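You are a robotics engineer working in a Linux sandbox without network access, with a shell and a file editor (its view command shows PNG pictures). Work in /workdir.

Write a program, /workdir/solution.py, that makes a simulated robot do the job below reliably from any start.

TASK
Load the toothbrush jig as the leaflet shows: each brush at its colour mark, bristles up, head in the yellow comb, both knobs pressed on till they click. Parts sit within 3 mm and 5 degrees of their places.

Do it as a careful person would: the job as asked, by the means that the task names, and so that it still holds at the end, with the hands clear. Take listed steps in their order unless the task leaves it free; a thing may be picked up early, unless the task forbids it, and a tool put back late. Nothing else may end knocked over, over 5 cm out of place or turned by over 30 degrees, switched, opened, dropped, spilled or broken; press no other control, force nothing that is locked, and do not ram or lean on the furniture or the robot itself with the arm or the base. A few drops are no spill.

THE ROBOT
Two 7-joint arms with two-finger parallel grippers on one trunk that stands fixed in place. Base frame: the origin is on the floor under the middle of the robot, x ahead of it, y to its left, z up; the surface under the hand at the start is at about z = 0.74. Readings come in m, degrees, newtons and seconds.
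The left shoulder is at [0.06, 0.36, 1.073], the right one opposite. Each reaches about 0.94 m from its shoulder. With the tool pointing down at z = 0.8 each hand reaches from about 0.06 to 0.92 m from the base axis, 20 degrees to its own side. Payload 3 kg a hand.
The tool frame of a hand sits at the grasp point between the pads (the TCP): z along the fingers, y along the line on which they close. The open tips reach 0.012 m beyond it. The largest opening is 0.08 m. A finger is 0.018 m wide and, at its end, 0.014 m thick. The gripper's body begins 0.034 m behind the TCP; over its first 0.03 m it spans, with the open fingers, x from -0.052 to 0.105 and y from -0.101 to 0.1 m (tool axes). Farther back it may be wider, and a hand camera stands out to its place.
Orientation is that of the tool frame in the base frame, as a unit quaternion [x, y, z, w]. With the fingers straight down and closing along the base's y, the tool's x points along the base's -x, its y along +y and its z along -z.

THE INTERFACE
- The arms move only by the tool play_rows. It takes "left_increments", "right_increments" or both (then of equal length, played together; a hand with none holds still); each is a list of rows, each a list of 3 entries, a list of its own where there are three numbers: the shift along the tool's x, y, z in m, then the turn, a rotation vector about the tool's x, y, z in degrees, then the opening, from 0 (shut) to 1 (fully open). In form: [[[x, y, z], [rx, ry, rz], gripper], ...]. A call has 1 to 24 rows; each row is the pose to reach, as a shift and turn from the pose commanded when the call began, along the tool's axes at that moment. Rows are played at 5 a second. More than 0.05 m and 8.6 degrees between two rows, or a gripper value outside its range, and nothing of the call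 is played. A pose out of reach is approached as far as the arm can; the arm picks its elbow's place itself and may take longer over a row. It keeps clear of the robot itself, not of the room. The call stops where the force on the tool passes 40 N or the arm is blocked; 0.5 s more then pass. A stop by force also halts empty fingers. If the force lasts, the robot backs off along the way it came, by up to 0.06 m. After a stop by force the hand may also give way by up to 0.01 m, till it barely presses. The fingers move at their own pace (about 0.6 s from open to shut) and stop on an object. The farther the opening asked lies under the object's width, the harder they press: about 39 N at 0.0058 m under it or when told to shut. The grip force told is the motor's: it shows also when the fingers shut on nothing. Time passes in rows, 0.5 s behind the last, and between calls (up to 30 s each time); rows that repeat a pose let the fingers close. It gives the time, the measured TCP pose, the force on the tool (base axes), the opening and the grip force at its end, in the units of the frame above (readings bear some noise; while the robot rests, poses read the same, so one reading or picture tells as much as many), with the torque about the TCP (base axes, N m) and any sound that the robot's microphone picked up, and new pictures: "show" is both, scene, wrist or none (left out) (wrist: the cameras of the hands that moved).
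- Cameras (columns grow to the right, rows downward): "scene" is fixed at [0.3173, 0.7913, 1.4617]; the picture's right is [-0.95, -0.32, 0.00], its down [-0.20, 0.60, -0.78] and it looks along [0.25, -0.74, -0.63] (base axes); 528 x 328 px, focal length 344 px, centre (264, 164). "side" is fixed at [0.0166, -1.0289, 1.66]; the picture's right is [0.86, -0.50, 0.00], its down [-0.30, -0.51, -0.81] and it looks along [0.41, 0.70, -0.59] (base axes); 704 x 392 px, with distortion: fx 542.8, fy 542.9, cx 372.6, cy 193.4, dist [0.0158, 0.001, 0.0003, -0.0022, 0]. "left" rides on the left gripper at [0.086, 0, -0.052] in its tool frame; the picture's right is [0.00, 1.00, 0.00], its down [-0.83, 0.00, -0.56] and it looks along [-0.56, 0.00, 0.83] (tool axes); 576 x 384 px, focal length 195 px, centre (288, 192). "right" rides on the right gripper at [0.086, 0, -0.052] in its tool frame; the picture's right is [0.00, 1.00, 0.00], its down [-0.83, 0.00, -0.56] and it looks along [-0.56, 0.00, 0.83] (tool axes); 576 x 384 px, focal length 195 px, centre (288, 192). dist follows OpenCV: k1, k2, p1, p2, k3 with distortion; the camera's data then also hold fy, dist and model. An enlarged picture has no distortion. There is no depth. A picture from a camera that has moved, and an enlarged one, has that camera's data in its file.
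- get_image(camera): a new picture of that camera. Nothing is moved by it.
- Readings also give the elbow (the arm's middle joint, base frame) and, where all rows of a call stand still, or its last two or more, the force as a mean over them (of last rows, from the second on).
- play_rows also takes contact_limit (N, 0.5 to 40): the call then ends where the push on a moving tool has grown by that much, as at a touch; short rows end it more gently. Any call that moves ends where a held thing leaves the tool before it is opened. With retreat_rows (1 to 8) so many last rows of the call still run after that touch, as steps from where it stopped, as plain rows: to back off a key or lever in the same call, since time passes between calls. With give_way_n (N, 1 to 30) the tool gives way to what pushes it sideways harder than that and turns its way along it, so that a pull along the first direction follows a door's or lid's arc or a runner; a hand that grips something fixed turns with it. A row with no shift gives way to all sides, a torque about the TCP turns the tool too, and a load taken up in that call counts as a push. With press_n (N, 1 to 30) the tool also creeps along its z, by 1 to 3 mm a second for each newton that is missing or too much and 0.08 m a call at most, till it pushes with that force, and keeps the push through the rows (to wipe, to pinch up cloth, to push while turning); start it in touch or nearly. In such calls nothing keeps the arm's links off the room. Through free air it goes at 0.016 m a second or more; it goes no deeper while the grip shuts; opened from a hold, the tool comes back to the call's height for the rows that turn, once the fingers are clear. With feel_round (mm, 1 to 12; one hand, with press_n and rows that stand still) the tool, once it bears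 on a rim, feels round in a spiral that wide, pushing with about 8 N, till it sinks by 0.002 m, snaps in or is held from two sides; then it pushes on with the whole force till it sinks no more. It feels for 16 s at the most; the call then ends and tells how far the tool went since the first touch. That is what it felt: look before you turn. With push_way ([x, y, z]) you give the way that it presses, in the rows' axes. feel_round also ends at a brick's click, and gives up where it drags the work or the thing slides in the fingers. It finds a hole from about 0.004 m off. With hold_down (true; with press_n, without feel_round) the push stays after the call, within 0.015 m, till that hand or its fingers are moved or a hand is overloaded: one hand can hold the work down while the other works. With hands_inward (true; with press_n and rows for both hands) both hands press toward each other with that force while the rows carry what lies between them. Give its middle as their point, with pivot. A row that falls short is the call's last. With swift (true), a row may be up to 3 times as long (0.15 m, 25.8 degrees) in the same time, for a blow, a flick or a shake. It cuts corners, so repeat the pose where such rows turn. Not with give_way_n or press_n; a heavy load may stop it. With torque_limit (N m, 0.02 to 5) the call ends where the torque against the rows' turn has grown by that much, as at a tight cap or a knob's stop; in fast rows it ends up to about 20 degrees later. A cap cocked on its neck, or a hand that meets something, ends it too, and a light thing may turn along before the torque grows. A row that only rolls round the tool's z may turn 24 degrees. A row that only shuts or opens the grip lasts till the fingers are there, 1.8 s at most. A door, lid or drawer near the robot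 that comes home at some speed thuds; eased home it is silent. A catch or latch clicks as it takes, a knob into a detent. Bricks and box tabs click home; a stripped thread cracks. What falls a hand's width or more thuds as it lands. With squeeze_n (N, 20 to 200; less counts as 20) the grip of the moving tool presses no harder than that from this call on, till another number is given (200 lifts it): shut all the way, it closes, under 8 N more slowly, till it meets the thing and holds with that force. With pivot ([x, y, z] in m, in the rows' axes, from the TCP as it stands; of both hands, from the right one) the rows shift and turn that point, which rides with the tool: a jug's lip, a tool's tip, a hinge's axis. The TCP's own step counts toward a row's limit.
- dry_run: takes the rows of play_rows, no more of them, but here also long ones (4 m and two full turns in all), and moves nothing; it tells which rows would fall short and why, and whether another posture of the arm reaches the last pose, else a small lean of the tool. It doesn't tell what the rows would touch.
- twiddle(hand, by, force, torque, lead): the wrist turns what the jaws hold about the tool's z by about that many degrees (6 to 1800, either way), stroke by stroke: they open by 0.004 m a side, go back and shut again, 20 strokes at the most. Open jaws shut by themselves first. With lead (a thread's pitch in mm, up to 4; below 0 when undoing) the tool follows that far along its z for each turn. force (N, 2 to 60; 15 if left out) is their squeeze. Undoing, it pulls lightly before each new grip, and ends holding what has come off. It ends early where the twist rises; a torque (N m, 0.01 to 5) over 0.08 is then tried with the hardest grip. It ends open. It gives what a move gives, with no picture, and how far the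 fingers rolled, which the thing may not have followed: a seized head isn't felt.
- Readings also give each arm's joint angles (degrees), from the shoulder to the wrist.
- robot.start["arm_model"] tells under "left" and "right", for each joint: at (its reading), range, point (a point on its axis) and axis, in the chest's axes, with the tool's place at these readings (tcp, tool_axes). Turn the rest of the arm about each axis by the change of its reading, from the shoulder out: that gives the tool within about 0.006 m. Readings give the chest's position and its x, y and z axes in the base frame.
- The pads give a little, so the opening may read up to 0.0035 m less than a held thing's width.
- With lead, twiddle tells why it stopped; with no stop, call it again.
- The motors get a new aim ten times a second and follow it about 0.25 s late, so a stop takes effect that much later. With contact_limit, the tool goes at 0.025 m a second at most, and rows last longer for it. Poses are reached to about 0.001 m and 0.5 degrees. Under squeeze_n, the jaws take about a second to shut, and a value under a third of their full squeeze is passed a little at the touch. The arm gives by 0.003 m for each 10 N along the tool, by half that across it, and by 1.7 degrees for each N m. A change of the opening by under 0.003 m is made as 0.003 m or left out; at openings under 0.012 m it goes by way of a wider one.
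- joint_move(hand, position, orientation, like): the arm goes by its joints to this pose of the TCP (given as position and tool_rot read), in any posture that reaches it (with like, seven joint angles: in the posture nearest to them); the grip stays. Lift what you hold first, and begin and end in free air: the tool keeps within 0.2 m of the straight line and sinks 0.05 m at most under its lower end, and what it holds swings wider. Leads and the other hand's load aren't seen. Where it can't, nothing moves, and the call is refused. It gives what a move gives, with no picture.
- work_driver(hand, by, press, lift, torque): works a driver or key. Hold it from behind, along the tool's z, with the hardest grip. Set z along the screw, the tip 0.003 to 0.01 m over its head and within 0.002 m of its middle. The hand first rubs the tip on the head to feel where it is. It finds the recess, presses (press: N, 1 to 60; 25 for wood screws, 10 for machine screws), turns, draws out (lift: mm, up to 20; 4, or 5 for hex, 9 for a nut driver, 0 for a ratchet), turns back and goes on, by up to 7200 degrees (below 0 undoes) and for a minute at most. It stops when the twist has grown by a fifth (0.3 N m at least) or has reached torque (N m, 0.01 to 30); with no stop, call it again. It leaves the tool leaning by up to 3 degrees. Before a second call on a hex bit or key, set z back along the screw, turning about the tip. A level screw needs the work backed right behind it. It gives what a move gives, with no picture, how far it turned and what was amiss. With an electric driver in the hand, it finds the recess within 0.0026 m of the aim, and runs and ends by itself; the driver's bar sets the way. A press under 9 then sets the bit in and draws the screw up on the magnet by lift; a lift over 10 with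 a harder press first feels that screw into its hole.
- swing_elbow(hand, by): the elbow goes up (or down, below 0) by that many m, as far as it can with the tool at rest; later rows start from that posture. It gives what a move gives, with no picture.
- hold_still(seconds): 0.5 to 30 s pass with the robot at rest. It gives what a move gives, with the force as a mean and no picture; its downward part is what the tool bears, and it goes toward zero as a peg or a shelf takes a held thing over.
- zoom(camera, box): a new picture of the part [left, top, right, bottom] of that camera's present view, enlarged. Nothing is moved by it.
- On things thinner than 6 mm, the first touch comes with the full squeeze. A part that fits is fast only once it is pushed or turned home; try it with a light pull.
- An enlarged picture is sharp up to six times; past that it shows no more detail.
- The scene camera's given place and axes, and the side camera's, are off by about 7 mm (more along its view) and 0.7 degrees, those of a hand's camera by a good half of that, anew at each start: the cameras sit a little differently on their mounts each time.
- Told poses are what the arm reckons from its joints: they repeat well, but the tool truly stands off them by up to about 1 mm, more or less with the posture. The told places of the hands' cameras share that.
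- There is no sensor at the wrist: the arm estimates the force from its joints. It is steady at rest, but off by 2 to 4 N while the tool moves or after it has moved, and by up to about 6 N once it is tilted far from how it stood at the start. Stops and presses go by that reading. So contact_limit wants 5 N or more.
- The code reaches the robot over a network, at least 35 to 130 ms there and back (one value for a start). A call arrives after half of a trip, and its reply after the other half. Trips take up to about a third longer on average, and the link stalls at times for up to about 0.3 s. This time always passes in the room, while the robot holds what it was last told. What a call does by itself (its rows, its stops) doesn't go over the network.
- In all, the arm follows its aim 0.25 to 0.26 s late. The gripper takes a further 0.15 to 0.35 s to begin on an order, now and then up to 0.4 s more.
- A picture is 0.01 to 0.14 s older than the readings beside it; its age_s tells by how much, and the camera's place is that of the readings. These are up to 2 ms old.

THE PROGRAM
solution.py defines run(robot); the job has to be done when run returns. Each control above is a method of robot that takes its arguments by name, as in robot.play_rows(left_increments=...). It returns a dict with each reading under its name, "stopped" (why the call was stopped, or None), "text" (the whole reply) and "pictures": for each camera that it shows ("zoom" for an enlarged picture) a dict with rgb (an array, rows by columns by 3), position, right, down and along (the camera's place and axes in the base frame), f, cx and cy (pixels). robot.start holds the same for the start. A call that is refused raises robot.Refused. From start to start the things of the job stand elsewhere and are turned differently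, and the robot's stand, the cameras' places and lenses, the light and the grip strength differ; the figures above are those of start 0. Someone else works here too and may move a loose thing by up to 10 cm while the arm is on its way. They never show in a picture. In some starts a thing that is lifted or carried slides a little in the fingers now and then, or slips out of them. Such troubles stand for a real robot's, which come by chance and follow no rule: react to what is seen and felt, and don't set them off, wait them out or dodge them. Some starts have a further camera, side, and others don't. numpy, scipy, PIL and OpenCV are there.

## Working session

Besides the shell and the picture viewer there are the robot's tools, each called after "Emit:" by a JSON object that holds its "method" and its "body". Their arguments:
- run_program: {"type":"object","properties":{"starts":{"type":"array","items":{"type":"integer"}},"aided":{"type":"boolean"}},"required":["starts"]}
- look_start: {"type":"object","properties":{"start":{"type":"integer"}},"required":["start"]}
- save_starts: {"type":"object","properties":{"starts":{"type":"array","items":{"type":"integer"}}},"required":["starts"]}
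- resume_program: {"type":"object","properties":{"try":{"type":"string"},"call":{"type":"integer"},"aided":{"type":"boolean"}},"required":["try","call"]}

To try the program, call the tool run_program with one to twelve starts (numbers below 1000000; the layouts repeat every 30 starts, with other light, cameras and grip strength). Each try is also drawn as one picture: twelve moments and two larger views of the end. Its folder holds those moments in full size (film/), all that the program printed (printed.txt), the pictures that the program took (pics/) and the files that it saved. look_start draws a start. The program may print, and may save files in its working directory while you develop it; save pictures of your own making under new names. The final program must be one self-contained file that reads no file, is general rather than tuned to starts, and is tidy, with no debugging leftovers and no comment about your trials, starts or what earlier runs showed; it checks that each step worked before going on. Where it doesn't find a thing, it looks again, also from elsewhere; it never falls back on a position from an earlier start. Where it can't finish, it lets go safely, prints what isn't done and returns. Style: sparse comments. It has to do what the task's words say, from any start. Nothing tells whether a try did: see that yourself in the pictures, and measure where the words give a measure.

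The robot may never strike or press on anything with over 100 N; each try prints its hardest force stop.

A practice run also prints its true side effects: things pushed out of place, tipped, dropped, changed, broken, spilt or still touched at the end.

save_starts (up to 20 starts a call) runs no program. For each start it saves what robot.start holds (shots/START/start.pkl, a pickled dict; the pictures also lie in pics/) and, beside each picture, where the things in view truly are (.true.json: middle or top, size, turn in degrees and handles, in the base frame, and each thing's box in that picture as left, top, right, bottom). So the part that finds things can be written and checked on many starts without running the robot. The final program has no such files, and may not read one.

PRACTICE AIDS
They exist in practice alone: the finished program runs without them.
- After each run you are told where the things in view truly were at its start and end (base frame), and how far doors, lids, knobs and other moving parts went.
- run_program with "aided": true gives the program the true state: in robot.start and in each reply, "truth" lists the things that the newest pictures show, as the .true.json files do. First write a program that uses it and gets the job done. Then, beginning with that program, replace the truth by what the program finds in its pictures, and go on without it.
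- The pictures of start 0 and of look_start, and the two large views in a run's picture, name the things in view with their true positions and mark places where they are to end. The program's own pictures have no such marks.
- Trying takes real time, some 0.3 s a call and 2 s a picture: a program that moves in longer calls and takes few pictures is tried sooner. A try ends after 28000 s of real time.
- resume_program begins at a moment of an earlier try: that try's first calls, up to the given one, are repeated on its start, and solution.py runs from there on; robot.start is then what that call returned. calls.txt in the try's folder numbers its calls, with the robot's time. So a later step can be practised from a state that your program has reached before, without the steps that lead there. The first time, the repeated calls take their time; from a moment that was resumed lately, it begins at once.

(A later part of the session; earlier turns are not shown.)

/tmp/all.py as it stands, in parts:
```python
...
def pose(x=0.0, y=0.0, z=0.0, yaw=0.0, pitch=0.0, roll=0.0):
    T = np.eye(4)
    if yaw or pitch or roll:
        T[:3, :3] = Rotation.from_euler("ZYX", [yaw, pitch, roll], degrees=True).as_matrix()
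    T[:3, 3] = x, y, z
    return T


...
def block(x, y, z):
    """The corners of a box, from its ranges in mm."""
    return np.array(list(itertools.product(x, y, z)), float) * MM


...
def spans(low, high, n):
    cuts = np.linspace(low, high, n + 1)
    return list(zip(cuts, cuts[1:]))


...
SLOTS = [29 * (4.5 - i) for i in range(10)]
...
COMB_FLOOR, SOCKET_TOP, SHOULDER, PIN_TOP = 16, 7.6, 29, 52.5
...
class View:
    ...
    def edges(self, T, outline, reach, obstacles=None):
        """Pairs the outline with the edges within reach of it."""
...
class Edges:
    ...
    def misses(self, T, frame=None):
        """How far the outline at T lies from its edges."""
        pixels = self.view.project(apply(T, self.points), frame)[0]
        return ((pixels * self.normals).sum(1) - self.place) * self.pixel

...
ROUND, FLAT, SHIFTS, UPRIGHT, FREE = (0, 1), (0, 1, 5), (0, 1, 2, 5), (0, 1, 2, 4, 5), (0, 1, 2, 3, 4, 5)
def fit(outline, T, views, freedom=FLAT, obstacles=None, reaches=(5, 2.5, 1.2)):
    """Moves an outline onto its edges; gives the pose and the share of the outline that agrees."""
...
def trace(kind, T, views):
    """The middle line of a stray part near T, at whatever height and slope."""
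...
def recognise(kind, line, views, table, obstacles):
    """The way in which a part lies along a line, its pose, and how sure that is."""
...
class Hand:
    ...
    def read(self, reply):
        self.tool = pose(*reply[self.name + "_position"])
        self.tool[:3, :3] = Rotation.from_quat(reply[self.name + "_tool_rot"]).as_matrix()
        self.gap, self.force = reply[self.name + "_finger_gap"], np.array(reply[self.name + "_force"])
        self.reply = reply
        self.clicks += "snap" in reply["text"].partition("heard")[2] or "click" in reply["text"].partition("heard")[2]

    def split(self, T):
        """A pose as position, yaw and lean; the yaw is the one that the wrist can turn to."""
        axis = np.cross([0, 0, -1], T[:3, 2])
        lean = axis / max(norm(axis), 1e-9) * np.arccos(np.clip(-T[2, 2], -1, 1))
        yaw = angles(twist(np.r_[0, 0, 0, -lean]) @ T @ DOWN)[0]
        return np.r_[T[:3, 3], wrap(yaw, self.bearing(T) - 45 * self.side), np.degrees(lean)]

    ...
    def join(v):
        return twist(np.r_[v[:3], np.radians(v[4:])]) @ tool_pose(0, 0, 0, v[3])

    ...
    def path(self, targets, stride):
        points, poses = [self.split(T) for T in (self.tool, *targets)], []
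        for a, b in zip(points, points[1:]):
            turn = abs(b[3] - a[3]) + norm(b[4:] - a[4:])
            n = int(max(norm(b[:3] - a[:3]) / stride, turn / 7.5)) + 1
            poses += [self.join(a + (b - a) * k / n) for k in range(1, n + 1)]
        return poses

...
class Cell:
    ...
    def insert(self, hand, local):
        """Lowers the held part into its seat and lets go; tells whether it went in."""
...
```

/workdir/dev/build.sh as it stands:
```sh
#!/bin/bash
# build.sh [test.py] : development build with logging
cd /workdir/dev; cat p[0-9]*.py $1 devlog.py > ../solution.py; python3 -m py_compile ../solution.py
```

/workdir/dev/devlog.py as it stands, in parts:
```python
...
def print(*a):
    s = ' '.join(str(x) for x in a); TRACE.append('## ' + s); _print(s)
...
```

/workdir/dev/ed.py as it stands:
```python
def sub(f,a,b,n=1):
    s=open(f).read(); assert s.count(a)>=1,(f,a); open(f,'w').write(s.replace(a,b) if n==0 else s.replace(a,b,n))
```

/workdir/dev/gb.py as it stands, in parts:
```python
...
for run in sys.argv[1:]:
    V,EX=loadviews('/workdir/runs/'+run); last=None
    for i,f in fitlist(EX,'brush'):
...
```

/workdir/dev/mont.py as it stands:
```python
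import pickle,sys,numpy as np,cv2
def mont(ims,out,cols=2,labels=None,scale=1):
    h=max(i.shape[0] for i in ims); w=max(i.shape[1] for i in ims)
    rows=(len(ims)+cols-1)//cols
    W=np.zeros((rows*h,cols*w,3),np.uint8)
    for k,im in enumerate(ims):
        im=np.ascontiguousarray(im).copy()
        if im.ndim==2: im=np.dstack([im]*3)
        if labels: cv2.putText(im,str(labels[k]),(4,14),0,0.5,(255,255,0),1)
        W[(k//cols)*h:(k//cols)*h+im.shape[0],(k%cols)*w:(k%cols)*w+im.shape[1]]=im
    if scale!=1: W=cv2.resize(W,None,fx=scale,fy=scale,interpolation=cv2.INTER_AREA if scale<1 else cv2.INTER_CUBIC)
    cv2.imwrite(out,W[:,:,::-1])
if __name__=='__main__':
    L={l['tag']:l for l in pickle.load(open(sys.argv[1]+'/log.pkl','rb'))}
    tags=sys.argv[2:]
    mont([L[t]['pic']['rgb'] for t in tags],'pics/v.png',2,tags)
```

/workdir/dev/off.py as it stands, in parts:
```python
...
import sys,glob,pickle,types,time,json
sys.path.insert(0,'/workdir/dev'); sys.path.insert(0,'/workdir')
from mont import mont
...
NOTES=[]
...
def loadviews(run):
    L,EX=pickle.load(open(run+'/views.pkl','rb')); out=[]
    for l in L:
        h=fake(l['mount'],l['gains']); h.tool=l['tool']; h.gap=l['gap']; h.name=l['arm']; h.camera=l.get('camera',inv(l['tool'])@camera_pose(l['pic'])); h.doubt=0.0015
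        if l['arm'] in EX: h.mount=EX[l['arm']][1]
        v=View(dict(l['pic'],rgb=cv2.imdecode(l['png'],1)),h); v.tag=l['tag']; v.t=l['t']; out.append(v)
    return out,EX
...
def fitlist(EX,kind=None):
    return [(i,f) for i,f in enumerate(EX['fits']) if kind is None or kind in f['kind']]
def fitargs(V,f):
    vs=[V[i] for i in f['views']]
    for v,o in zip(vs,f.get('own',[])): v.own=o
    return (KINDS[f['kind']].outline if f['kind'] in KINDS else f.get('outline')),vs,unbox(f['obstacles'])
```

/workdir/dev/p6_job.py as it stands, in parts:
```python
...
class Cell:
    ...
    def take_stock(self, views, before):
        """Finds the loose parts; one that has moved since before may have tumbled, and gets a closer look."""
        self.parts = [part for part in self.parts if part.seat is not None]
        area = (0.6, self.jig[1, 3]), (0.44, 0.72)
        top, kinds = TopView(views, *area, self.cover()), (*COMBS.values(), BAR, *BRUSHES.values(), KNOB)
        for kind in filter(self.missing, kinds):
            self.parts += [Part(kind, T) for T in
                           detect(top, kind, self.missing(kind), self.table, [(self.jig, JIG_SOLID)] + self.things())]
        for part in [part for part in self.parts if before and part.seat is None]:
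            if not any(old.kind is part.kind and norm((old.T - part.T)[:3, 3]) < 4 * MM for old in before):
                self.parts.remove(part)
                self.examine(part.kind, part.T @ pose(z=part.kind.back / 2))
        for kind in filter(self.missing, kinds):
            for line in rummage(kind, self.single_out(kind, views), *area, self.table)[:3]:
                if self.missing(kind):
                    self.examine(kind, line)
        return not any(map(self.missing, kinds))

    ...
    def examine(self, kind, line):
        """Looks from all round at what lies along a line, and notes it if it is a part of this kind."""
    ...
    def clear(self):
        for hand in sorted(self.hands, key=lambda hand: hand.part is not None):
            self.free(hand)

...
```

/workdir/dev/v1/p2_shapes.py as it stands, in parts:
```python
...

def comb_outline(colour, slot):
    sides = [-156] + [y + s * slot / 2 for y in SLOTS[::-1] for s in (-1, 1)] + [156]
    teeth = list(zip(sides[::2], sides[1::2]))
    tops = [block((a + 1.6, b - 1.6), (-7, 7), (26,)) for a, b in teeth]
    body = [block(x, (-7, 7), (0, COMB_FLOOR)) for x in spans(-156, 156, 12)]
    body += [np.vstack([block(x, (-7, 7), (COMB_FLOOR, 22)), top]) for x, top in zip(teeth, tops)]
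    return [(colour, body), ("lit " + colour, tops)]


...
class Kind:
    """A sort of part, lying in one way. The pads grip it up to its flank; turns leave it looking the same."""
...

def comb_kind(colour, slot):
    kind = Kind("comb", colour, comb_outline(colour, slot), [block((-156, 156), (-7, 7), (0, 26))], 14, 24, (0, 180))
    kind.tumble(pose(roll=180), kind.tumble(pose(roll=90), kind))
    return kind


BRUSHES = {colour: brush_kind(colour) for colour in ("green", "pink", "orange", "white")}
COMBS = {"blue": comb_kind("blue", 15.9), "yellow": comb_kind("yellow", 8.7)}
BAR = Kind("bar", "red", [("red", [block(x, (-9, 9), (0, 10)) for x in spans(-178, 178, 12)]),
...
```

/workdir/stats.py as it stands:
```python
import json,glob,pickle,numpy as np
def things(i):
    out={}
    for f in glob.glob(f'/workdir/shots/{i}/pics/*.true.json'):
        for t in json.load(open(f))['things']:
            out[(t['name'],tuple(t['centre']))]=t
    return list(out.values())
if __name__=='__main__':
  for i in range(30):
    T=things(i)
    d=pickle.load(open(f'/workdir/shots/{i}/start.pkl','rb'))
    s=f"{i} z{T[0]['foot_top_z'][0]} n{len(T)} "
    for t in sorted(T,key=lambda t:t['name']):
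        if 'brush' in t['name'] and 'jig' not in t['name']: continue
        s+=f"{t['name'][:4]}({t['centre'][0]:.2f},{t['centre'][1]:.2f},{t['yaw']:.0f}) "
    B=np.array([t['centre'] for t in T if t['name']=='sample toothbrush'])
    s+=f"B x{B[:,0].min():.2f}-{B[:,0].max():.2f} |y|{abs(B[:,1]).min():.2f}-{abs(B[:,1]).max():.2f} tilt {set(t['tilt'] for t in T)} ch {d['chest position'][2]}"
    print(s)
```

View /workdir/pics/v.png

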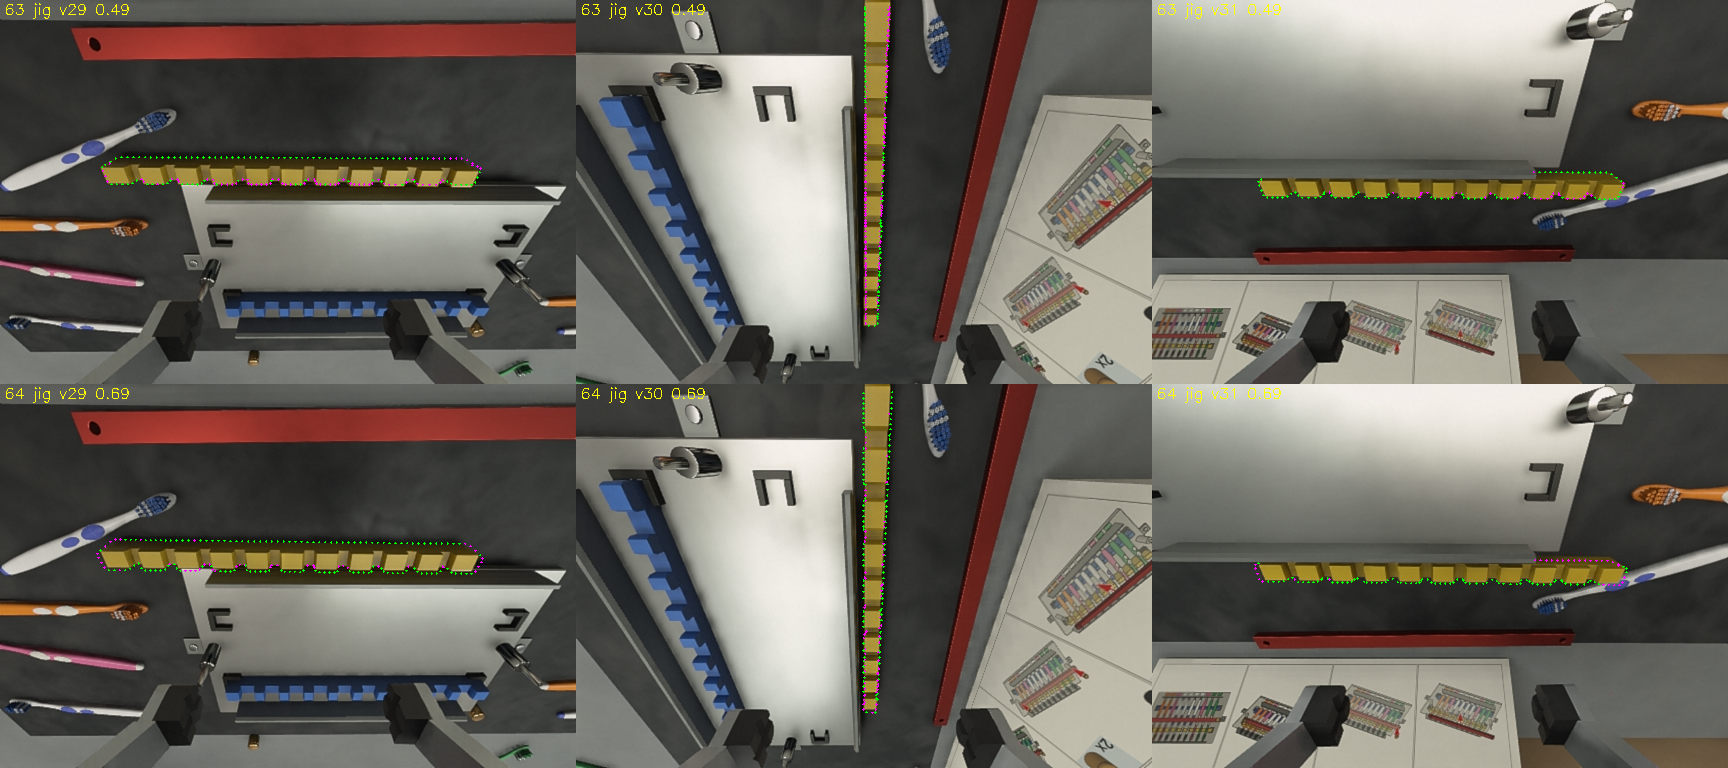

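```bash
cd /workdir/dev; cat > /tmp/bleed.py <<'E'
import sys; sys.path.insert(0,'/workdir/dev')
from off import *
import collections
for run in sys.argv[1:]:
    V,EX=loadviews('/workdir/runs/'+run); R=collections.defaultdict(list)
    for i,f in fitlist(EX):
        if f['kind']=='jig' or f['a']<0.6 or 2 in f['freedom'] or f['kind'][-1].isdigit(): continue
        O,vs,ob=fitargs(V,f)
        for v in vs:
            e=v.edges(f['S'],O[:1],0.0015,ob); g=e.strength>0.5
            if g.sum()>20: R[f['kind'].split()[0][:3]+f['kind'].split()[1][0],v.f>260].append(np.median((-e.misses(f['S'])/e.pixel)[g]))
    print(run,' '.join(f"{k[0]}{'Z' if k[1] else ''}:{np.mean(x):.2f}" for k,x in sorted(R.items())))
E
python3 /tmp/bleed.py 032_start25 032_start7 032_start15 032_start22 032_start24 032_start28 029_start1 029_start18
```

```text
032_start25 bluc:-0.02 brak:-0.33 brakZ:-0.53 greb:0.00 grebZ:-0.18 orab:0.54 orabZ:0.26 pinb:0.01 pinbZ:0.33 redb:-0.05 redbZ:0.24 whib:0.03 whibZ:-0.14 yelc:0.79 yelcZ:1.15
032_start7 bluc:-0.27 brak:-0.27 brakZ:-0.38 greb:0.25 grebZ:-0.01 orab:0.67 orabZ:0.22 pinb:-0.02 pinbZ:0.29 redb:0.10 redbZ:0.30 whib:-0.01 whibZ:-0.20 yelc:0.66 yelcZ:0.91
032_start15 bluc:0.12 brak:-0.23 brakZ:-0.30 greb:0.03 grebZ:-0.32 orab:0.77 orabZ:0.38 pinb:0.59 pinbZ:0.63 redb:0.04 redbZ:0.24 whib:-0.07 whibZ:-0.24 yelc:0.88 yelcZ:1.85
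032_start22 bluc:0.20 brak:-0.22 brakZ:-0.39 greb:0.08 grebZ:-0.03 orab:0.68 orabZ:0.17 pinb:0.44 pinbZ:0.61 redb:0.29 redbZ:-0.11 whib:0.01 whibZ:-0.16 yelc:0.88 yelcZ:1.11
032_start24 bluc:0.27 brak:-0.10 brakZ:-0.89 greb:0.14 grebZ:-0.33 orab:0.66 orabZ:0.26 pinb:0.62 pinbZ:0.70 redb:0.02 redbZ:0.09 whib:-0.16 whibZ:-0.24 yelc:0.87 yelcZ:1.82
032_start28 bluc:0.21 brak:-0.35 brakZ:-0.35 greb:0.23 grebZ:-0.14 orab:0.63 orabZ:0.26 pinb:0.56 pinbZ:0.34 redb:0.10 redbZ:0.44 whib:-0.11 whibZ:-0.24 yelc:0.57
029_start1 bluc:0.08 brak:-0.35 brakZ:-0.41 greb:0.13 grebZ:-0.31 orab:0.21 orabZ:0.46 pinb:0.39 pinbZ:0.38 redb:-0.05 redbZ:0.11 whib:-0.12 whibZ:-0.20 yelc:0.68 yelcZ:1.59
029_start18 bluc:-0.02 brak:0.12 brakZ:-0.13 greb:-0.00 grebZ:-0.29 orab:0.63 orabZ:0.09 pinb:-0.36 pinbZ:0.21 redb:0.60 redbZ:0.33 whib:-0.05 whibZ:-0.12 yelc:0.70 yelcZ:0.58
```

```bash
cd /workdir/dev; grep -h -A5 'sight [a-z]* comb' ../runs/032_start2[58]/trace.txt | grep -oE 'sight [a-z]* comb|gap 1[0-9.]*' | tr '\n' ' '; echo; cat > /tmp/grow.py <<'E'
import sys; sys.path.insert(0,'/workdir/dev')
from off import *
import collections
def outl(colour,slot,w,top,bot,ch=1.6):
    sides = [-156] + [y + s * slot / 2 for y in SLOTS[::-1] for s in (-1, 1)] + [156]
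    teeth = list(zip(sides[::2], sides[1::2]))
    tops = [block((a + ch, b - ch), (-w, w), (26+top,)) for a, b in teeth]
    body = [block(x, (-w, w), (-bot, COMB_FLOOR+top)) for x in spans(-156, 156, 12)]
    body += [np.vstack([block(x, (-w, w), (COMB_FLOOR, 22+top)), t]) for x, t in zip(teeth, tops)]
    return [(colour, body), ("lit " + colour, tops)]
C=[]
for run in '032_start25 032_start7 032_start15 032_start22 032_start24 029_start18'.split():
    V,EX=loadviews('/workdir/runs/'+run)
    for i,f in fitlist(EX,'yellow comb'):
        if f['a']>0.6 and 2 not in f['freedom']:
            O,vs,ob=fitargs(V,f); C.append((f,[ (v,list(v.own)) for v in vs],ob))
    if run[4:] in('start25','start7'):
        f=[f for f in EX['fits'] if f['kind']=='jig' and len(f['views'])>=3 and f['views'][0]>25][0]; O,vs,ob=fitargs(V,f); C.append((f,[(v,list(v.own)) for v in vs],ob))
for args in [(8.7,7,0,0),(8.7,7.6,0,0),(8.7,7.6,0.5,0.5),(7.9,7.6,0.5,0.5),(7.9,7.6,0.5,0),(8.7,8,0,0),(7.9,8,0.5,0.5)]:
    O=outl('yellow',*args); A=[];B=[];E=[]
    for f,vs,ob in C:
        for v,o in vs: v.own=o
        vs=[v for v,_ in vs]
        S,a=fit(O[:1] if f['kind']=='jig' else O,f['S'],vs,f['freedom'],ob,(2.5,1.2))
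        (E if f['kind']=='jig' else A).append(a)
        B.append(fit(O[1:],S,vs,f['freedom'],ob,(1.2,))[1])
    print(args,np.round([np.mean(A),np.min(A),np.mean(B)],3),np.round(E,2))
E
python3 /tmp/grow.py
```

```text
sight blue comb gap 13.9 gap 13.9 gap 13.9 sight yellow comb sight yellow comb gap 13.9 gap 13.9 sight yellow comb gap 13.9 gap 13.9 gap 13.9 sight blue comb gap 13.9 gap 13.9 gap 13.9 sight yellow comb gap 19.9 gap 19.9 gap 13.9 gap 13.9 gap 13.9 
(8.7, 7, 0, 0) [0.806 0.607 0.878] [0.47 0.58]
(8.7, 7.6, 0, 0) [0.82  0.542 0.805] [0.61 0.78]
(8.7, 7.6, 0.5, 0.5) [0.798 0.54  0.777] [0.66 0.82]
(7.9, 7.6, 0.5, 0.5) [0.802 0.511 0.782] [0.7  0.83]
(7.9, 7.6, 0.5, 0) [0.802 0.513 0.78 ] [0.64 0.83]
(8.7, 8, 0, 0) [0.763 0.44  0.729] [0.74 0.86]
(7.9, 8, 0.5, 0.5) [0.741 0.407 0.708] [0.79 0.89]
```

```bash
cd /workdir/dev; sed -i 's/("lit " + colour, tops)\]/COMBS[colour].outline[1]]/; s/^for args in .*/for args in [(8.7,7,0,0),(8.7,7.4,0,0),(8.7,7.7,0,0),(8.7,7.7,0.5,0),(7.9,7.7,0.5,0.5),(7.9,7.7,0.7,0)]:/' /tmp/grow.py; python3 /tmp/grow.py
```

```text
(8.7, 7, 0, 0) [0.806 0.607 0.878] [0.47 0.58]
(8.7, 7.4, 0, 0) [0.853 0.664 0.877] [0.56 0.67]
(8.7, 7.7, 0, 0) [0.854 0.681 0.877] [0.66 0.8 ]
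(8.7, 7.7, 0.5, 0) [0.854 0.668 0.879] [0.68 0.84]
(7.9, 7.7, 0.5, 0.5) [0.854 0.682 0.88 ] [0.74 0.84]
(7.9, 7.7, 0.7, 0) [0.853 0.646 0.882] [0.76 0.87]
```

```bash
cd /workdir/dev; python3 - <<'E'
from ed import sub
f='p2_shapes.py'
sub(f,'''def comb_outline(colour, slot):
    sides = [-156] + [y + s * slot / 2 for y in SLOTS[::-1] for s in (-1, 1)] + [156]
    teeth = list(zip(sides[::2], sides[1::2]))
    tops = [block((a + 1.6, b - 1.6), (-7, 7), (26,)) for a, b in teeth]
    body = [block(x, (-7, 7), (0, COMB_FLOOR)) for x in spans(-156, 156, 12)]
    body += [np.vstack([block(x, (-7, 7), (COMB_FLOOR, 22)), top]) for x, top in zip(teeth, tops)]
    return [(colour, body), ("lit " + colour, tops)]
''','''def comb_outline(colour, slot, halo):
    """A bright colour spreads beyond its edges by the halo."""
    sides = [-156] + [y + s * slot / 2 for y in SLOTS[::-1] for s in (-1, 1)] + [156]
    teeth, across = list(zip(sides[::2], sides[1::2])), (-7 - halo, 7 + halo)
    body = [block(x, across, (0, COMB_FLOOR + halo)) for x in spans(-156, 156, 12)]
    body += [np.vstack([block((a - halo / 2, b + halo / 2), across, (COMB_FLOOR, 22 + halo)),
                        block((a + 1.6 - halo / 2, b - 1.6 + halo / 2), across, (26 + halo,))]) for a, b in teeth]
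    return [(colour, body), ("lit " + colour, [block((a + 1.6, b - 1.6), (-7, 7), (26,)) for a, b in teeth])]
''')
sub(f,'''def comb_kind(colour, slot):
    kind = Kind("comb", colour, comb_outline(colour, slot), [block((-156, 156), (-7, 7), (0, 26))], 14, 24, (0, 180))
''','''def comb_kind(colour, slot, halo):
    solid = [block((-156, 156), (-7, 7), (0, 26))]
    kind = Kind("comb", colour, comb_outline(colour, slot, halo), solid, 14, 24, (0, 180))
''')
sub(f,'comb_kind("blue", 15.9), "yellow": comb_kind("yellow", 8.7)}','comb_kind("blue", 15.9, 0.1), "yellow": comb_kind("yellow", 8.7, 0.65)}')
f='p6_job.py'
sub(f,'''                self.parts.remove(part)
                self.examine(part.kind, part.T @ pose(z=part.kind.back / 2))
''','''                self.parts.remove(part)
                if not self.examine(part.kind, part.T @ pose(z=part.kind.back / 2)):
                    self.parts.append(part)
''')
E
cat > /tmp/rec.py <<'E'
import sys; sys.path.insert(0,'/workdir/dev')
from off import *
for run in sys.argv[1:]:
    V,EX=loadviews('/workdir/runs/'+run)
    F=[f for f in EX['fits'] if f['kind']=='jig' and len(f['views'])>=3 and f['views'][0]>24 and f['outline'] and f['outline'][0][0] in('yellow','blue') and f['freedom']==FLAT]
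    for f in F[::6][:3]:
        O,vs,ob=fitargs(V,f); k=COMBS[f['outline'][0][0]]
        g=EX['fits'][[x is f for x in EX['fits']].index(True)+1]
        NOTES.clear(); r=recognise(k,g['T']@pose(z=k.back/2),vs,f['T'][2,3],ob); print(run,k.name,NOTES[-1][:230])
E
python3 /tmp/rec.py 032_start25 032_start7 032_start24 026_start8
```

```text
032_start25 yellow comb recognise [(0, 0.71, [740.0, 90.0, -0.0, 0.0]), (0, 0.71, [740.0, -90.0, -0.0, 0.0]), (0, 0.7, [742.0, 89.0, 0.0, -1.0]), (0, 0.7, [742.0, -91.0, -0.0, 1.0]), (2, 0.62, [740.0, 89.0, -0.0, 0.0])]
032_start25 yellow comb recognise [(0, 0.88, [739.0, 90.0, -0.0, 0.0]), (0, 0.88, [739.0, -90.0, -0.0, 0.0]), (0, 0.86, [739.0, 90.0, 0.0, 3.0]), (0, 0.86, [739.0, -90.0, -0.0, -3.0]), (2, 0.75, [739.0, 90.0, 0.0, 4.0])]
032_start7 yellow comb recognise [(0, 0.85, [740.0, 88.0, -0.0, 0.0]), (0, 0.85, [740.0, -92.0, -0.0, 0.0]), (0, 0.83, [740.0, 88.0, -0.0, 1.0]), (0, 0.83, [740.0, -92.0, 0.0, -1.0]), (2, 0.78, [740.0, 88.0, -0.0, 0.0])]
032_start24 blue comb recognise [(0, 0.91, [740.0, 88.0, -0.0, 0.0]), (0, 0.91, [740.0, -92.0, -0.0, 0.0]), (0, 0.85, [741.0, 88.0, -0.0, 1.0]), (0, 0.85, [741.0, -92.0, 0.0, -1.0]), (2, 0.67, [740.0, 88.0, -0.0, 0.0])]
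```

```bash
cd /workdir/dev; ./build.sh
```

```text
(no output)
```

Emit:
{"method": "run_program", "body": {"starts": [30,33,34,41,42,43,44,46]}}

```text
start 30: the program ran to its end; ended at 679 s after 399 calls; force stops 0; side effects: none; picture: runs/033_start30/film.png
truly, at the start (base frame, m): handle comb middle [0.387, -0.007, 0.753], turned -99.0 degrees; neck comb middle [0.804, 0.033, 0.753], turned 92.0 degrees; sample toothbrush middle [0.458, 0.307, 0.749], turned 116.0 degrees; sample toothbrush middle [0.477, -0.406, 0.749], turned -124.0 degrees; sample toothbrush middle [0.676, 0.297, 0.749], turned 94.0 degrees; sample toothbrush middle [0.596, -0.355, 0.749], turned 112.0 degrees; sample toothbrush middle [0.89, 0.305, 0.749], turned 14.0 degrees; sample toothbrush middle [0.713, -0.412, 0.749], turned -89.0 degrees; sample toothbrush middle [0.619, 0.36, 0.749], turned 94.0 degrees; sample toothbrush middle [0.841, -0.359, 0.749], turned 147.0 degrees; sample toothbrush middle [0.679, -0.346, 0.749], turned 92.0 degrees; sample toothbrush middle [0.752, 0.312, 0.749], turned -85.0 degrees; keeper bar middle [0.877, -0.05, 0.745], turned -90.0 degrees; push knob middle [0.565, 0.241, 0.749], turned 42.0 degrees; push knob middle [0.414, -0.242, 0.749], turned -73.0 degrees
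truly, at the end (base frame, m): handle comb middle [0.635, -0.049, 0.763], turned -90.0 degrees; neck comb middle [0.732, -0.049, 0.763], turned 90.0 degrees; sample toothbrush middle [0.683, 0.082, 0.775], turned 0.0 degrees; sample toothbrush middle [0.683, 0.053, 0.775], turned 0.0 degrees; sample toothbrush middle [0.683, 0.023, 0.775], turned 0.0 degrees; sample toothbrush middle [0.683, -0.064, 0.775], turned 0.0 degrees; sample toothbrush middle [0.683, -0.034, 0.775], turned 0.0 degrees; sample toothbrush middle [0.683, -0.093, 0.775], turned 0.0 degrees; sample toothbrush middle [0.683, -0.005, 0.775], turned 0.0 degrees; sample toothbrush middle [0.683, -0.121, 0.775], turned 0.0 degrees; sample toothbrush middle [0.683, -0.18, 0.775], turned 0.0 degrees; sample toothbrush middle [0.683, -0.15, 0.775], turned 0.0 degrees; keeper bar middle [0.689, -0.05, 0.784], turned -90.0 degrees; push knob middle [0.689, 0.116, 0.799], turned 41.0 degrees; push knob middle [0.689, -0.216, 0.799], turned -73.0 degrees
Looking again: the pink brush is not where it was.
The jig is loaded.
real 554 cpu 54

start 33: the program ran to its end; ended at 583 s after 353 calls; force stops 0; side effects: none; picture: runs/033_start33/film.png
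truly, at the start (base frame, m): handle comb middle [0.434, 0.065, 0.753], turned 109.0 degrees; neck comb middle [0.815, 0.105, 0.753], turned -92.0 degrees; sample toothbrush middle [0.357, 0.33, 0.749], turned 91.0 degrees; sample toothbrush middle [0.45, -0.22, 0.749], turned 129.0 degrees; sample toothbrush middle [0.678, 0.395, 0.749], turned 96.0 degrees; sample toothbrush middle [0.594, -0.179, 0.749], turned 87.0 degrees; sample toothbrush middle [0.818, 0.405, 0.749], turned 89.0 degrees; sample toothbrush middle [0.725, -0.274, 0.749], turned 89.0 degrees; sample toothbrush middle [0.625, 0.47, 0.749], turned -93.0 degrees; sample toothbrush middle [0.864, -0.209, 0.749], turned -61.0 degrees; sample toothbrush middle [0.66, -0.288, 0.749], turned -104.0 degrees; sample toothbrush middle [0.748, 0.462, 0.749], turned -80.0 degrees; keeper bar middle [0.879, 0.16, 0.745], turned -89.0 degrees; push knob middle [0.428, 0.279, 0.749], turned 134.0 degrees; push knob middle [0.644, -0.108, 0.749], turned 114.0 degrees
truly, at the end (base frame, m): handle comb middle [0.635, 0.101, 0.763], turned 90.0 degrees; neck comb middle [0.732, 0.101, 0.763], turned -90.0 degrees; sample toothbrush middle [0.684, 0.232, 0.775], turned 0.0 degrees; sample toothbrush middle [0.684, 0.203, 0.775], turned 0.0 degrees; sample toothbrush middle [0.684, 0.174, 0.775], turned 0.0 degrees; sample toothbrush middle [0.683, 0.087, 0.775], turned 0.0 degrees; sample toothbrush middle [0.684, 0.115, 0.775], turned 0.0 degrees; sample toothbrush middle [0.684, 0.057, 0.775], turned 0.0 degrees; sample toothbrush middle [0.683, 0.144, 0.775], turned 0.0 degrees; sample toothbrush middle [0.684, 0.029, 0.775], turned 0.0 degrees; sample toothbrush middle [0.684, -0.03, 0.775], turned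 0.0 degrees; sample toothbrush middle [0.683, 0.0, 0.775], turned 0.0 degrees; keeper bar middle [0.689, 0.1, 0.784], turned -90.0 degrees; push knob middle [0.689, 0.266, 0.799], turned 134.0 degrees; push knob middle [0.689, -0.066, 0.799], turned 115.0 degrees
The jig is loaded.
real 487 cpu 37

start 34: the program ran to its end; ended at 872 s after 467 calls; force stops 0; side effects: none; picture: runs/033_start34/film.png
truly, at the start (base frame, m): handle comb middle [0.447, 0.136, 0.753], turned -48.0 degrees; neck comb middle [0.836, 0.13, 0.753], turned -89.0 degrees; sample toothbrush middle [0.549, 0.368, 0.749], turned 81.0 degrees; sample toothbrush middle [0.338, -0.142, 0.749], turned 16.0 degrees; sample toothbrush middle [0.693, 0.517, 0.749], turned 88.0 degrees; sample toothbrush middle [0.517, -0.18, 0.749], turned 96.0 degrees; sample toothbrush middle [0.822, 0.446, 0.749], turned -82.0 degrees; sample toothbrush middle [0.743, -0.169, 0.749], turned 90.0 degrees; sample toothbrush middle [0.618, 0.446, 0.749], turned 97.0 degrees; sample toothbrush middle [0.842, -0.172, 0.749], turned -84.0 degrees; sample toothbrush middle [0.597, -0.183, 0.749], turned -71.0 degrees; sample toothbrush middle [0.752, 0.512, 0.749], turned -87.0 degrees; keeper bar middle [0.885, 0.148, 0.745], turned -86.0 degrees; push knob middle [0.494, 0.335, 0.749], turned 47.0 degrees; push knob middle [0.413, -0.079, 0.749], turned 117.0 degrees
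truly, at the end (base frame, m): handle comb middle [0.635, 0.151, 0.763], turned -90.0 degrees; neck comb middle [0.732, 0.151, 0.763], turned -90.0 degrees; sample toothbrush middle [0.683, 0.282, 0.775], turned 0.0 degrees; sample toothbrush middle [0.684, 0.253, 0.775], turned 0.0 degrees; sample toothbrush middle [0.684, 0.224, 0.775], turned 0.0 degrees; sample toothbrush middle [0.683, 0.108, 0.775], turned 0.0 degrees; sample toothbrush middle [0.684, 0.195, 0.775], turned 0.0 degrees; sample toothbrush middle [0.683, 0.137, 0.775], turned 0.0 degrees; sample toothbrush middle [0.685, 0.165, 0.775], turned 0.0 degrees; sample toothbrush middle [0.684, 0.079, 0.775], turned 0.0 degrees; sample toothbrush middle [0.683, 0.02, 0.775], turned 0.0 degrees; sample toothbrush middle [0.683, 0.05, 0.775], turned 0.0 degrees; keeper bar middle [0.689, 0.15, 0.784], turned -90.0 degrees; push knob middle [0.689, 0.316, 0.799], turned 47.0 degrees; push knob middle [0.689, -0.016, 0.799], turned 116.0 degrees
Looking again: the blue comb is not where it was.
Looking again: the white brush slipped out of the fingers.
The jig is loaded.
real 667 cpu 88

start 41: the program ran to its end; ended at 561 s after 352 calls; force stops 0; side effects: none; picture: runs/033_start41/film.png
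truly, at the start (base frame, m): handle comb middle [0.527, -0.006, 0.753], turned -94.0 degrees; neck comb middle [0.814, -0.004, 0.753], turned -90.0 degrees; sample toothbrush middle [0.311, 0.261, 0.749], turned -87.0 degrees; sample toothbrush middle [0.442, -0.215, 0.749], turned 172.0 degrees; sample toothbrush middle [0.668, 0.37, 0.749], turned 101.0 degrees; sample toothbrush middle [0.578, -0.354, 0.749], turned 109.0 degrees; sample toothbrush middle [0.813, 0.293, 0.749], turned -92.0 degrees; sample toothbrush middle [0.752, -0.311, 0.749], turned 78.0 degrees; sample toothbrush middle [0.412, 0.225, 0.749], turned 110.0 degrees; sample toothbrush middle [0.837, -0.32, 0.749], turned -68.0 degrees; sample toothbrush middle [0.663, -0.295, 0.749], turned -83.0 degrees; sample toothbrush middle [0.735, 0.306, 0.749], turned -79.0 degrees; keeper bar middle [0.88, 0.145, 0.745], turned 94.0 degrees; push knob middle [0.36, 0.083, 0.749], turned 129.0 degrees; push knob middle [0.432, -0.146, 0.749], turned -174.0 degrees
truly, at the end (base frame, m): handle comb middle [0.635, 0.001, 0.763], turned -90.0 degrees; neck comb middle [0.732, 0.001, 0.763], turned -90.0 degrees; sample toothbrush middle [0.683, 0.132, 0.775], turned 0.0 degrees; sample toothbrush middle [0.684, 0.103, 0.775], turned 0.0 degrees; sample toothbrush middle [0.685, 0.074, 0.775], turned 0.0 degrees; sample toothbrush middle [0.683, -0.043, 0.775], turned 0.0 degrees; sample toothbrush middle [0.683, 0.045, 0.775], turned 0.0 degrees; sample toothbrush middle [0.683, -0.013, 0.775], turned 0.0 degrees; sample toothbrush middle [0.684, 0.016, 0.775], turned 0.0 degrees; sample toothbrush middle [0.683, -0.071, 0.775], turned 0.0 degrees; sample toothbrush middle [0.685, -0.13, 0.775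], turned 0.0 degrees; sample toothbrush middle [0.683, -0.1, 0.775], turned 0.0 degrees; keeper bar middle [0.689, 0.0, 0.784], turned 90.0 degrees; push knob middle [0.689, 0.166, 0.799], turned 129.0 degrees; push knob middle [0.689, -0.166, 0.799], turned -174.0 degrees
The jig is loaded.
real 467 cpu 42

start 42: the program ran to its end; ended at 647 s after 384 calls; force stops 0; side effects: none; picture: runs/033_start42/film.png
truly, at the start (base frame, m): handle comb middle [0.401, 0.083, 0.753], turned 78.0 degrees; neck comb middle [0.811, 0.018, 0.753], turned -90.0 degrees; sample toothbrush middle [0.382, 0.375, 0.749], turned 168.0 degrees; sample toothbrush middle [0.469, -0.178, 0.749], turned 170.0 degrees; sample toothbrush middle [0.666, 0.345, 0.749], turned 85.0 degrees; sample toothbrush middle [0.596, -0.256, 0.749], turned 86.0 degrees; sample toothbrush middle [0.804, 0.391, 0.749], turned -75.0 degrees; sample toothbrush middle [0.753, -0.229, 0.749], turned 87.0 degrees; sample toothbrush middle [0.544, 0.325, 0.749], turned -97.0 degrees; sample toothbrush middle [0.84, -0.326, 0.749], turned 113.0 degrees; sample toothbrush middle [0.674, -0.246, 0.749], turned 107.0 degrees; sample toothbrush middle [0.731, 0.425, 0.749], turned -95.0 degrees; keeper bar middle [0.873, 0.165, 0.745], turned -93.0 degrees; push knob middle [0.501, 0.127, 0.749], turned -67.0 degrees; push knob middle [0.545, -0.06, 0.749], turned 59.0 degrees
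truly, at the end (base frame, m): handle comb middle [0.635, 0.051, 0.763], turned 90.0 degrees; neck comb middle [0.732, 0.05, 0.763], turned -90.0 degrees; sample toothbrush middle [0.683, 0.181, 0.775], turned -1.0 degrees; sample toothbrush middle [0.683, 0.152, 0.775], turned -1.0 degrees; sample toothbrush middle [0.683, 0.123, 0.775], turned -1.0 degrees; sample toothbrush middle [0.683, 0.007, 0.775], turned -1.0 degrees; sample toothbrush middle [0.683, 0.094, 0.775], turned -1.0 degrees; sample toothbrush middle [0.683, 0.036, 0.775], turned -1.0 degrees; sample toothbrush middle [0.684, 0.065, 0.775], turned -1.0 degrees; sample toothbrush middle [0.683, -0.022, 0.775], turned -1.0 degrees; sample toothbrush middle [0.683, -0.081, 0.775], turned 0.0 degrees; sample toothbrush middle [0.683, -0.051, 0.775], turned -1.0 degrees; keeper bar middle [0.688, 0.05, 0.784], turned -90.0 degrees; push knob middle [0.689, 0.216, 0.799], turned -67.0 degrees; push knob middle [0.689, -0.116, 0.799], turned 59.0 degrees
Looking again: the yellow comb slipped out of the fingers.
The jig is loaded.
real 543 cpu 55

start 43: the program ran to its end; ended at 604 s after 371 calls; force stops 0; side effects: none; picture: runs/033_start43/film.png
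truly, at the start (base frame, m): handle comb middle [0.5, -0.017, 0.753], turned -69.0 degrees; neck comb middle [0.824, -0.02, 0.753], turned -90.0 degrees; sample toothbrush middle [0.497, 0.269, 0.749], turned -129.0 degrees; sample toothbrush middle [0.421, -0.31, 0.749], turned -81.0 degrees; sample toothbrush middle [0.675, 0.374, 0.749], turned 91.0 degrees; sample toothbrush middle [0.539, -0.276, 0.749], turned -78.0 degrees; sample toothbrush middle [0.884, 0.273, 0.749], turned -24.0 degrees; sample toothbrush middle [0.761, -0.278, 0.749], turned 85.0 degrees; sample toothbrush middle [0.598, 0.328, 0.749], turned 81.0 degrees; sample toothbrush middle [0.857, -0.343, 0.749], turned 107.0 degrees; sample toothbrush middle [0.661, -0.297, 0.749], turned -64.0 degrees; sample toothbrush middle [0.753, 0.454, 0.749], turned -118.0 degrees; keeper bar middle [0.871, 0.035, 0.745], turned -91.0 degrees; push knob middle [0.399, 0.082, 0.749], turned 2.0 degrees; push knob middle [0.399, -0.102, 0.749], turned 55.0 degrees
truly, at the end (base frame, m): handle comb middle [0.635, 0.051, 0.763], turned -90.0 degrees; neck comb middle [0.732, 0.051, 0.763], turned -90.0 degrees; sample toothbrush middle [0.683, 0.182, 0.775], turned 0.0 degrees; sample toothbrush middle [0.683, 0.153, 0.775], turned 0.0 degrees; sample toothbrush middle [0.684, 0.124, 0.775], turned 0.0 degrees; sample toothbrush middle [0.684, 0.037, 0.775], turned 0.0 degrees; sample toothbrush middle [0.683, 0.066, 0.775], turned 0.0 degrees; sample toothbrush middle [0.683, 0.007, 0.775], turned 0.0 degrees; sample toothbrush middle [0.684, 0.095, 0.775], turned 0.0 degrees; sample toothbrush middle [0.683, -0.021, 0.775], turned 0.0 degrees; sample toothbrush middle [0.683, -0.08, 0.775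], turned 0.0 degrees; sample toothbrush middle [0.683, -0.051, 0.775], turned 0.0 degrees; keeper bar middle [0.689, 0.05, 0.784], turned -90.0 degrees; push knob middle [0.689, 0.216, 0.799], turned 2.0 degrees; push knob middle [0.689, -0.116, 0.799], turned 56.0 degrees
The jig is loaded.
real 516 cpu 39

start 44: the program ran to its end; ended at 592 s after 355 calls; force stops 0; side effects: none; picture: runs/033_start44/film.png
truly, at the start (base frame, m): handle comb middle [0.448, 0.162, 0.753], turned -74.0 degrees; neck comb middle [0.826, 0.166, 0.753], turned 90.0 degrees; sample toothbrush middle [0.417, 0.462, 0.749], turned -55.0 degrees; sample toothbrush middle [0.403, -0.253, 0.749], turned 138.0 degrees; sample toothbrush middle [0.683, 0.548, 0.749], turned 88.0 degrees; sample toothbrush middle [0.545, -0.207, 0.749], turned 86.0 degrees; sample toothbrush middle [0.866, 0.519, 0.749], turned 142.0 degrees; sample toothbrush middle [0.755, -0.176, 0.749], turned 90.0 degrees; sample toothbrush middle [0.565, 0.46, 0.749], turned -47.0 degrees; sample toothbrush middle [0.845, -0.261, 0.749], turned -86.0 degrees; sample toothbrush middle [0.669, -0.215, 0.749], turned -95.0 degrees; sample toothbrush middle [0.733, 0.434, 0.749], turned -89.0 degrees; keeper bar middle [0.864, 0.182, 0.745], turned -90.0 degrees; push knob middle [0.524, 0.256, 0.749], turned 101.0 degrees; push knob middle [0.506, -0.042, 0.749], turned 89.0 degrees
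truly, at the end (base frame, m): handle comb middle [0.635, 0.151, 0.763], turned -90.0 degrees; neck comb middle [0.732, 0.151, 0.763], turned 90.0 degrees; sample toothbrush middle [0.683, 0.281, 0.775], turned 0.0 degrees; sample toothbrush middle [0.684, 0.252, 0.775], turned 0.0 degrees; sample toothbrush middle [0.684, 0.224, 0.775], turned 0.0 degrees; sample toothbrush middle [0.683, 0.107, 0.775], turned 0.0 degrees; sample toothbrush middle [0.684, 0.195, 0.775], turned 0.0 degrees; sample toothbrush middle [0.683, 0.137, 0.775], turned 0.0 degrees; sample toothbrush middle [0.684, 0.166, 0.775], turned 0.0 degrees; sample toothbrush middle [0.683, 0.079, 0.775], turned 0.0 degrees; sample toothbrush middle [0.684, 0.02, 0.775], turned 0.0 degrees; sample toothbrush middle [0.683, 0.049, 0.775], turned 0.0 degrees; keeper bar middle [0.69, 0.15, 0.784], turned -90.0 degrees; push knob middle [0.689, 0.316, 0.799], turned 101.0 degrees; push knob middle [0.689, -0.016, 0.799], turned 89.0 degrees
The jig is loaded.
real 475 cpu 36

start 46: the program ran to its end; ended at 600 s after 373 calls; force stops 0; side effects: none; picture: runs/033_start46/film.png
truly, at the start (base frame, m): handle comb middle [0.433, -0.001, 0.753], turned 134.0 degrees; neck comb middle [0.823, -0.016, 0.753], turned -93.0 degrees; sample toothbrush middle [0.489, 0.281, 0.749], turned -91.0 degrees; sample toothbrush middle [0.374, -0.352, 0.749], turned -19.0 degrees; sample toothbrush middle [0.668, 0.292, 0.749], turned 97.0 degrees; sample toothbrush middle [0.518, -0.365, 0.749], turned 79.0 degrees; sample toothbrush middle [0.834, 0.282, 0.749], turned -116.0 degrees; sample toothbrush middle [0.721, -0.488, 0.749], turned -89.0 degrees; sample toothbrush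 middle [0.54, 0.282, 0.749], turned 78.0 degrees; sample toothbrush middle [0.786, -0.324, 0.749], turned -103.0 degrees; sample toothbrush middle [0.606, -0.434, 0.749], turned 100.0 degrees; sample toothbrush middle [0.75, 0.245, 0.749], turned -82.0 degrees; keeper bar middle [0.877, -0.05, 0.745], turned -90.0 degrees; push knob middle [0.586, 0.151, 0.749], turned 55.0 degrees; push knob middle [0.458, -0.213, 0.749], turned 106.0 degrees
truly, at the end (base frame, m): handle comb middle [0.635, -0.049, 0.763], turned 90.0 degrees; neck comb middle [0.732, -0.049, 0.763], turned 90.0 degrees; sample toothbrush middle [0.683, 0.082, 0.775], turned 0.0 degrees; sample toothbrush middle [0.683, 0.052, 0.775], turned 0.0 degrees; sample toothbrush middle [0.684, 0.024, 0.775], turned 0.0 degrees; sample toothbrush middle [0.684, -0.064, 0.775], turned 0.0 degrees; sample toothbrush middle [0.683, -0.005, 0.775], turned 0.0 degrees; sample toothbrush middle [0.683, -0.093, 0.775], turned 0.0 degrees; sample toothbrush middle [0.684, -0.034, 0.775], turned 0.0 degrees; sample toothbrush middle [0.684, -0.121, 0.775], turned 0.0 degrees; sample toothbrush middle [0.683, -0.18, 0.775], turned 0.0 degrees; sample toothbrush middle [0.683, -0.151, 0.775], turned 0.0 degrees; keeper bar middle [0.689, -0.05, 0.784], turned -90.0 degrees; push knob middle [0.689, 0.116, 0.799], turned 56.0 degrees; push knob middle [0.689, -0.216, 0.799], turned 105.0 degrees
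The jig is loaded.
real 509 cpu 38
```

```bash
cd /workdir/dev; cat > mg.py <<'E'
import sys,re,glob,ast,numpy as np
for r in sorted(g for p in sys.argv[1:] for g in glob.glob('/workdir/runs/'+p+'*')):
    try: L=open(r+'/trace.txt').read().split('\n')
    except: print(r,'no trace'); continue
    out=[]; t=0; offs=0
    for l in L:
        if not l.startswith('#'):
            t=l.split()[0]
            if 'limit at 40' in l or 'blocked' in l or 'short' in l: out.append(f'{t}:STOP '+l.split('|')[-1][:70])
            continue
        w=l.split(); a=lambda i: float(w[i]); V=[ast.literal_eval(x) for x in re.findall(r'\[[-\d., e]+\]',l)]
        if w[0]=='##' and 'loaded.' not in l: out.append(f'{t}:'+' '.join(w[3:])[:45])
        elif w[1]=='sight' and 0<a(4)<0.68: out.append(f'{t}:sight {w[2]} {w[3]} {w[4]}')
        elif w[1]=='gauge' and (a(4)<0.5 or max(map(abs,V[0][:3]))>4 or max(map(abs,V[0][3:]))>3): out.append(f'{t}:gauge {w[2]} {w[3]} {w[4]} {np.round(V[0]).astype(int).tolist()}')
        elif w[1] in('check','inspect') and (a(4)<0.65 or max(map(abs,V[0][:2]))>1.8 or abs(V[0][2])>2.8 or max(map(abs,V[0][3:]))>1.5): out.append(f'{t}:{w[1]} {w[2]} {w[3]} {w[4]} {np.round(V[0],1).tolist()}')
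        elif w[1]=='aim' and (a(2)<0.6 or max(map(abs,V[0][:3]))>2): out.append(f'{t}:aim {w[2]} {np.round(V[0],1).tolist()}')
        elif w[1]=='examine': 
            g=float(l.split(']')[1].split()[0])
            if g<0.7 or any(V[0]) or abs(V[1][2]-740)>2: out.append(f'{t}:exam {w[2]} {w[3]} {V[0]} {g:.2f} {np.round(V[1]).astype(int).tolist()}')
        elif w[1] in('left','right') and float(l.split(']')[1].split()[0])<0.8: out.append(f'cal {w[1]} '+l.split(']')[1].split()[0])
        elif w[1]=='leaflet' and (a(2)<0.5 or a(3)<0.3): out.append(f'leaflet {w[2][:4]} {w[3][:4]}')
        elif w[1] in('handover','tilt'): out.append(w[1])
        elif len(w)>4 and w[2] in('comb','bar','brush','knob') and 1.05<a(3)+a(4)<1.3 and a(3)>0.6: out.append(f'det {w[1]} {w[2]} {w[3][:4]} {w[4]}')
        if w[1]=='off':
            offs+=1
            if offs>1 and V[0][2]<3 or offs>2: out.append(f'{t}:wig{offs}')
        elif w[1] in('aim','gauge'): offs=0
    print(r[-11:],' | '.join(out).replace(', ',','))
E
python3 mg.py 033 032
```

```text
032_start15 106.3:wig2 | 121.9:sight yellow comb 0.65 | 164.0:wig2 | 168.3:check yellow comb 0.89 [1.9,-0.8,0.0,-0.0,-0.0,0.0] | 196.8:the green brush is not where it was. | 405.8:the pink brush slipped out of the fingers. | 480.8:gauge pink brush 0.82 [-1,0,5,0,-5,0] | 712.5:wig2 | 752.7:wig2
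032_start22 105.4:wig3 | 109.8:wig4 | 159.8:wig2 | 189.4:the green brush is not where it was. | 409.1:gauge pink brush 0.69 [1,0,4,1,-6,0] | 658.6:wig2 | 692.3:wig2
032_start24 89.0:the blue comb slipped out of the fingers. | 191.1:wig2 | 241.2:wig2 | 480.7:the pink brush slipped out of the fingers. | 786.6:wig2
032_start25 det pink brush 0.83 0.46 | 106.8:wig2 | 161.6:exam yellow comb [0.0,-0.0,0.0] 0.62 [803,127,743,89,0,0] | 335.1:the white brush is not where it was. | det pink brush 0.82 0.47 | 674.1:wig2 | 709.6:wig2
032_start28 105.7:wig2 | 541.3:wig2 | 562.2:wig2 | 593.4:wig2
/032_start7 107.7:wig2 | 157.7:exam yellow comb [0.0,-0.0,0.0] 0.63 [800,-157,742,88,0,0] | 200.7:wig2 | 583.4:wig2 | 619.5:wig2
033_start30 224.0:the pink brush is not where it was. | 623.9:wig2 | 658.8:wig2
033_start33 161.2:wig2 | 564.8:wig2
033_start34 94.4:the blue comb is not where it was. | 207.8:wig2 | 363.8:the white brush slipped out of the fingers. | 427.2:exam white brush [0.0,-0.0,-90.0] 0.94 [504,-180,741,97,0,0] | handover | 666.4:sight red bar 0.66 | 798.5:wig2
033_start41 det pink brush 0.63 0.6 | 156.7:wig2 | 507.9:wig2 | 543.0:wig2 | 557.4:check brass knob 0.78 [1.9,-0.1,-1.4,0.0,-0.0,0.0]
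033_start42 103.0:wig2 | 144.4:the yellow comb slipped out of the fingers. | 234.6:wig2 | 239.0:wig3 | 592.9:wig2 | 628.4:wig2
033_start43 107.0:wig2 | 162.8:wig2 | 167.2:wig3 | 171.5:wig4 | 230.2:aim 0.56 [-0.6,0.5,0.0,-0.3,-0.0,0.0] | 553.8:wig2 | 587.3:wig2
033_start44 det pink brush 0.81 0.48 | 113.2:wig2 | 138.2:wig2 | 142.7:wig3 | 239.4:aim 0.59 [0.6,-1.2,0.0,-0.4,-0.0,0.0] | 408.9:aim 0.55 [1.0,-0.0,0.0,-0.1,-0.0,0.0] | 491.7:exam red bar [0.0,-0.0,0.0] 0.70 [827,246,740,91,0,0] | 535.6:wig2 | 571.9:wig2
033_start46 104.9:wig2 | 109.2:wig3 | 134.7:gauge yellow comb 0.85 [2,0,-4,0,-1,0] | 170.0:wig2 | 523.6:wig2 | 548.6:wig2 | 582.4:wig2 | 596.6:check brass knob 0.81 [1.9,-0.0,-1.6,-0.0,-0.0,0.0]
```

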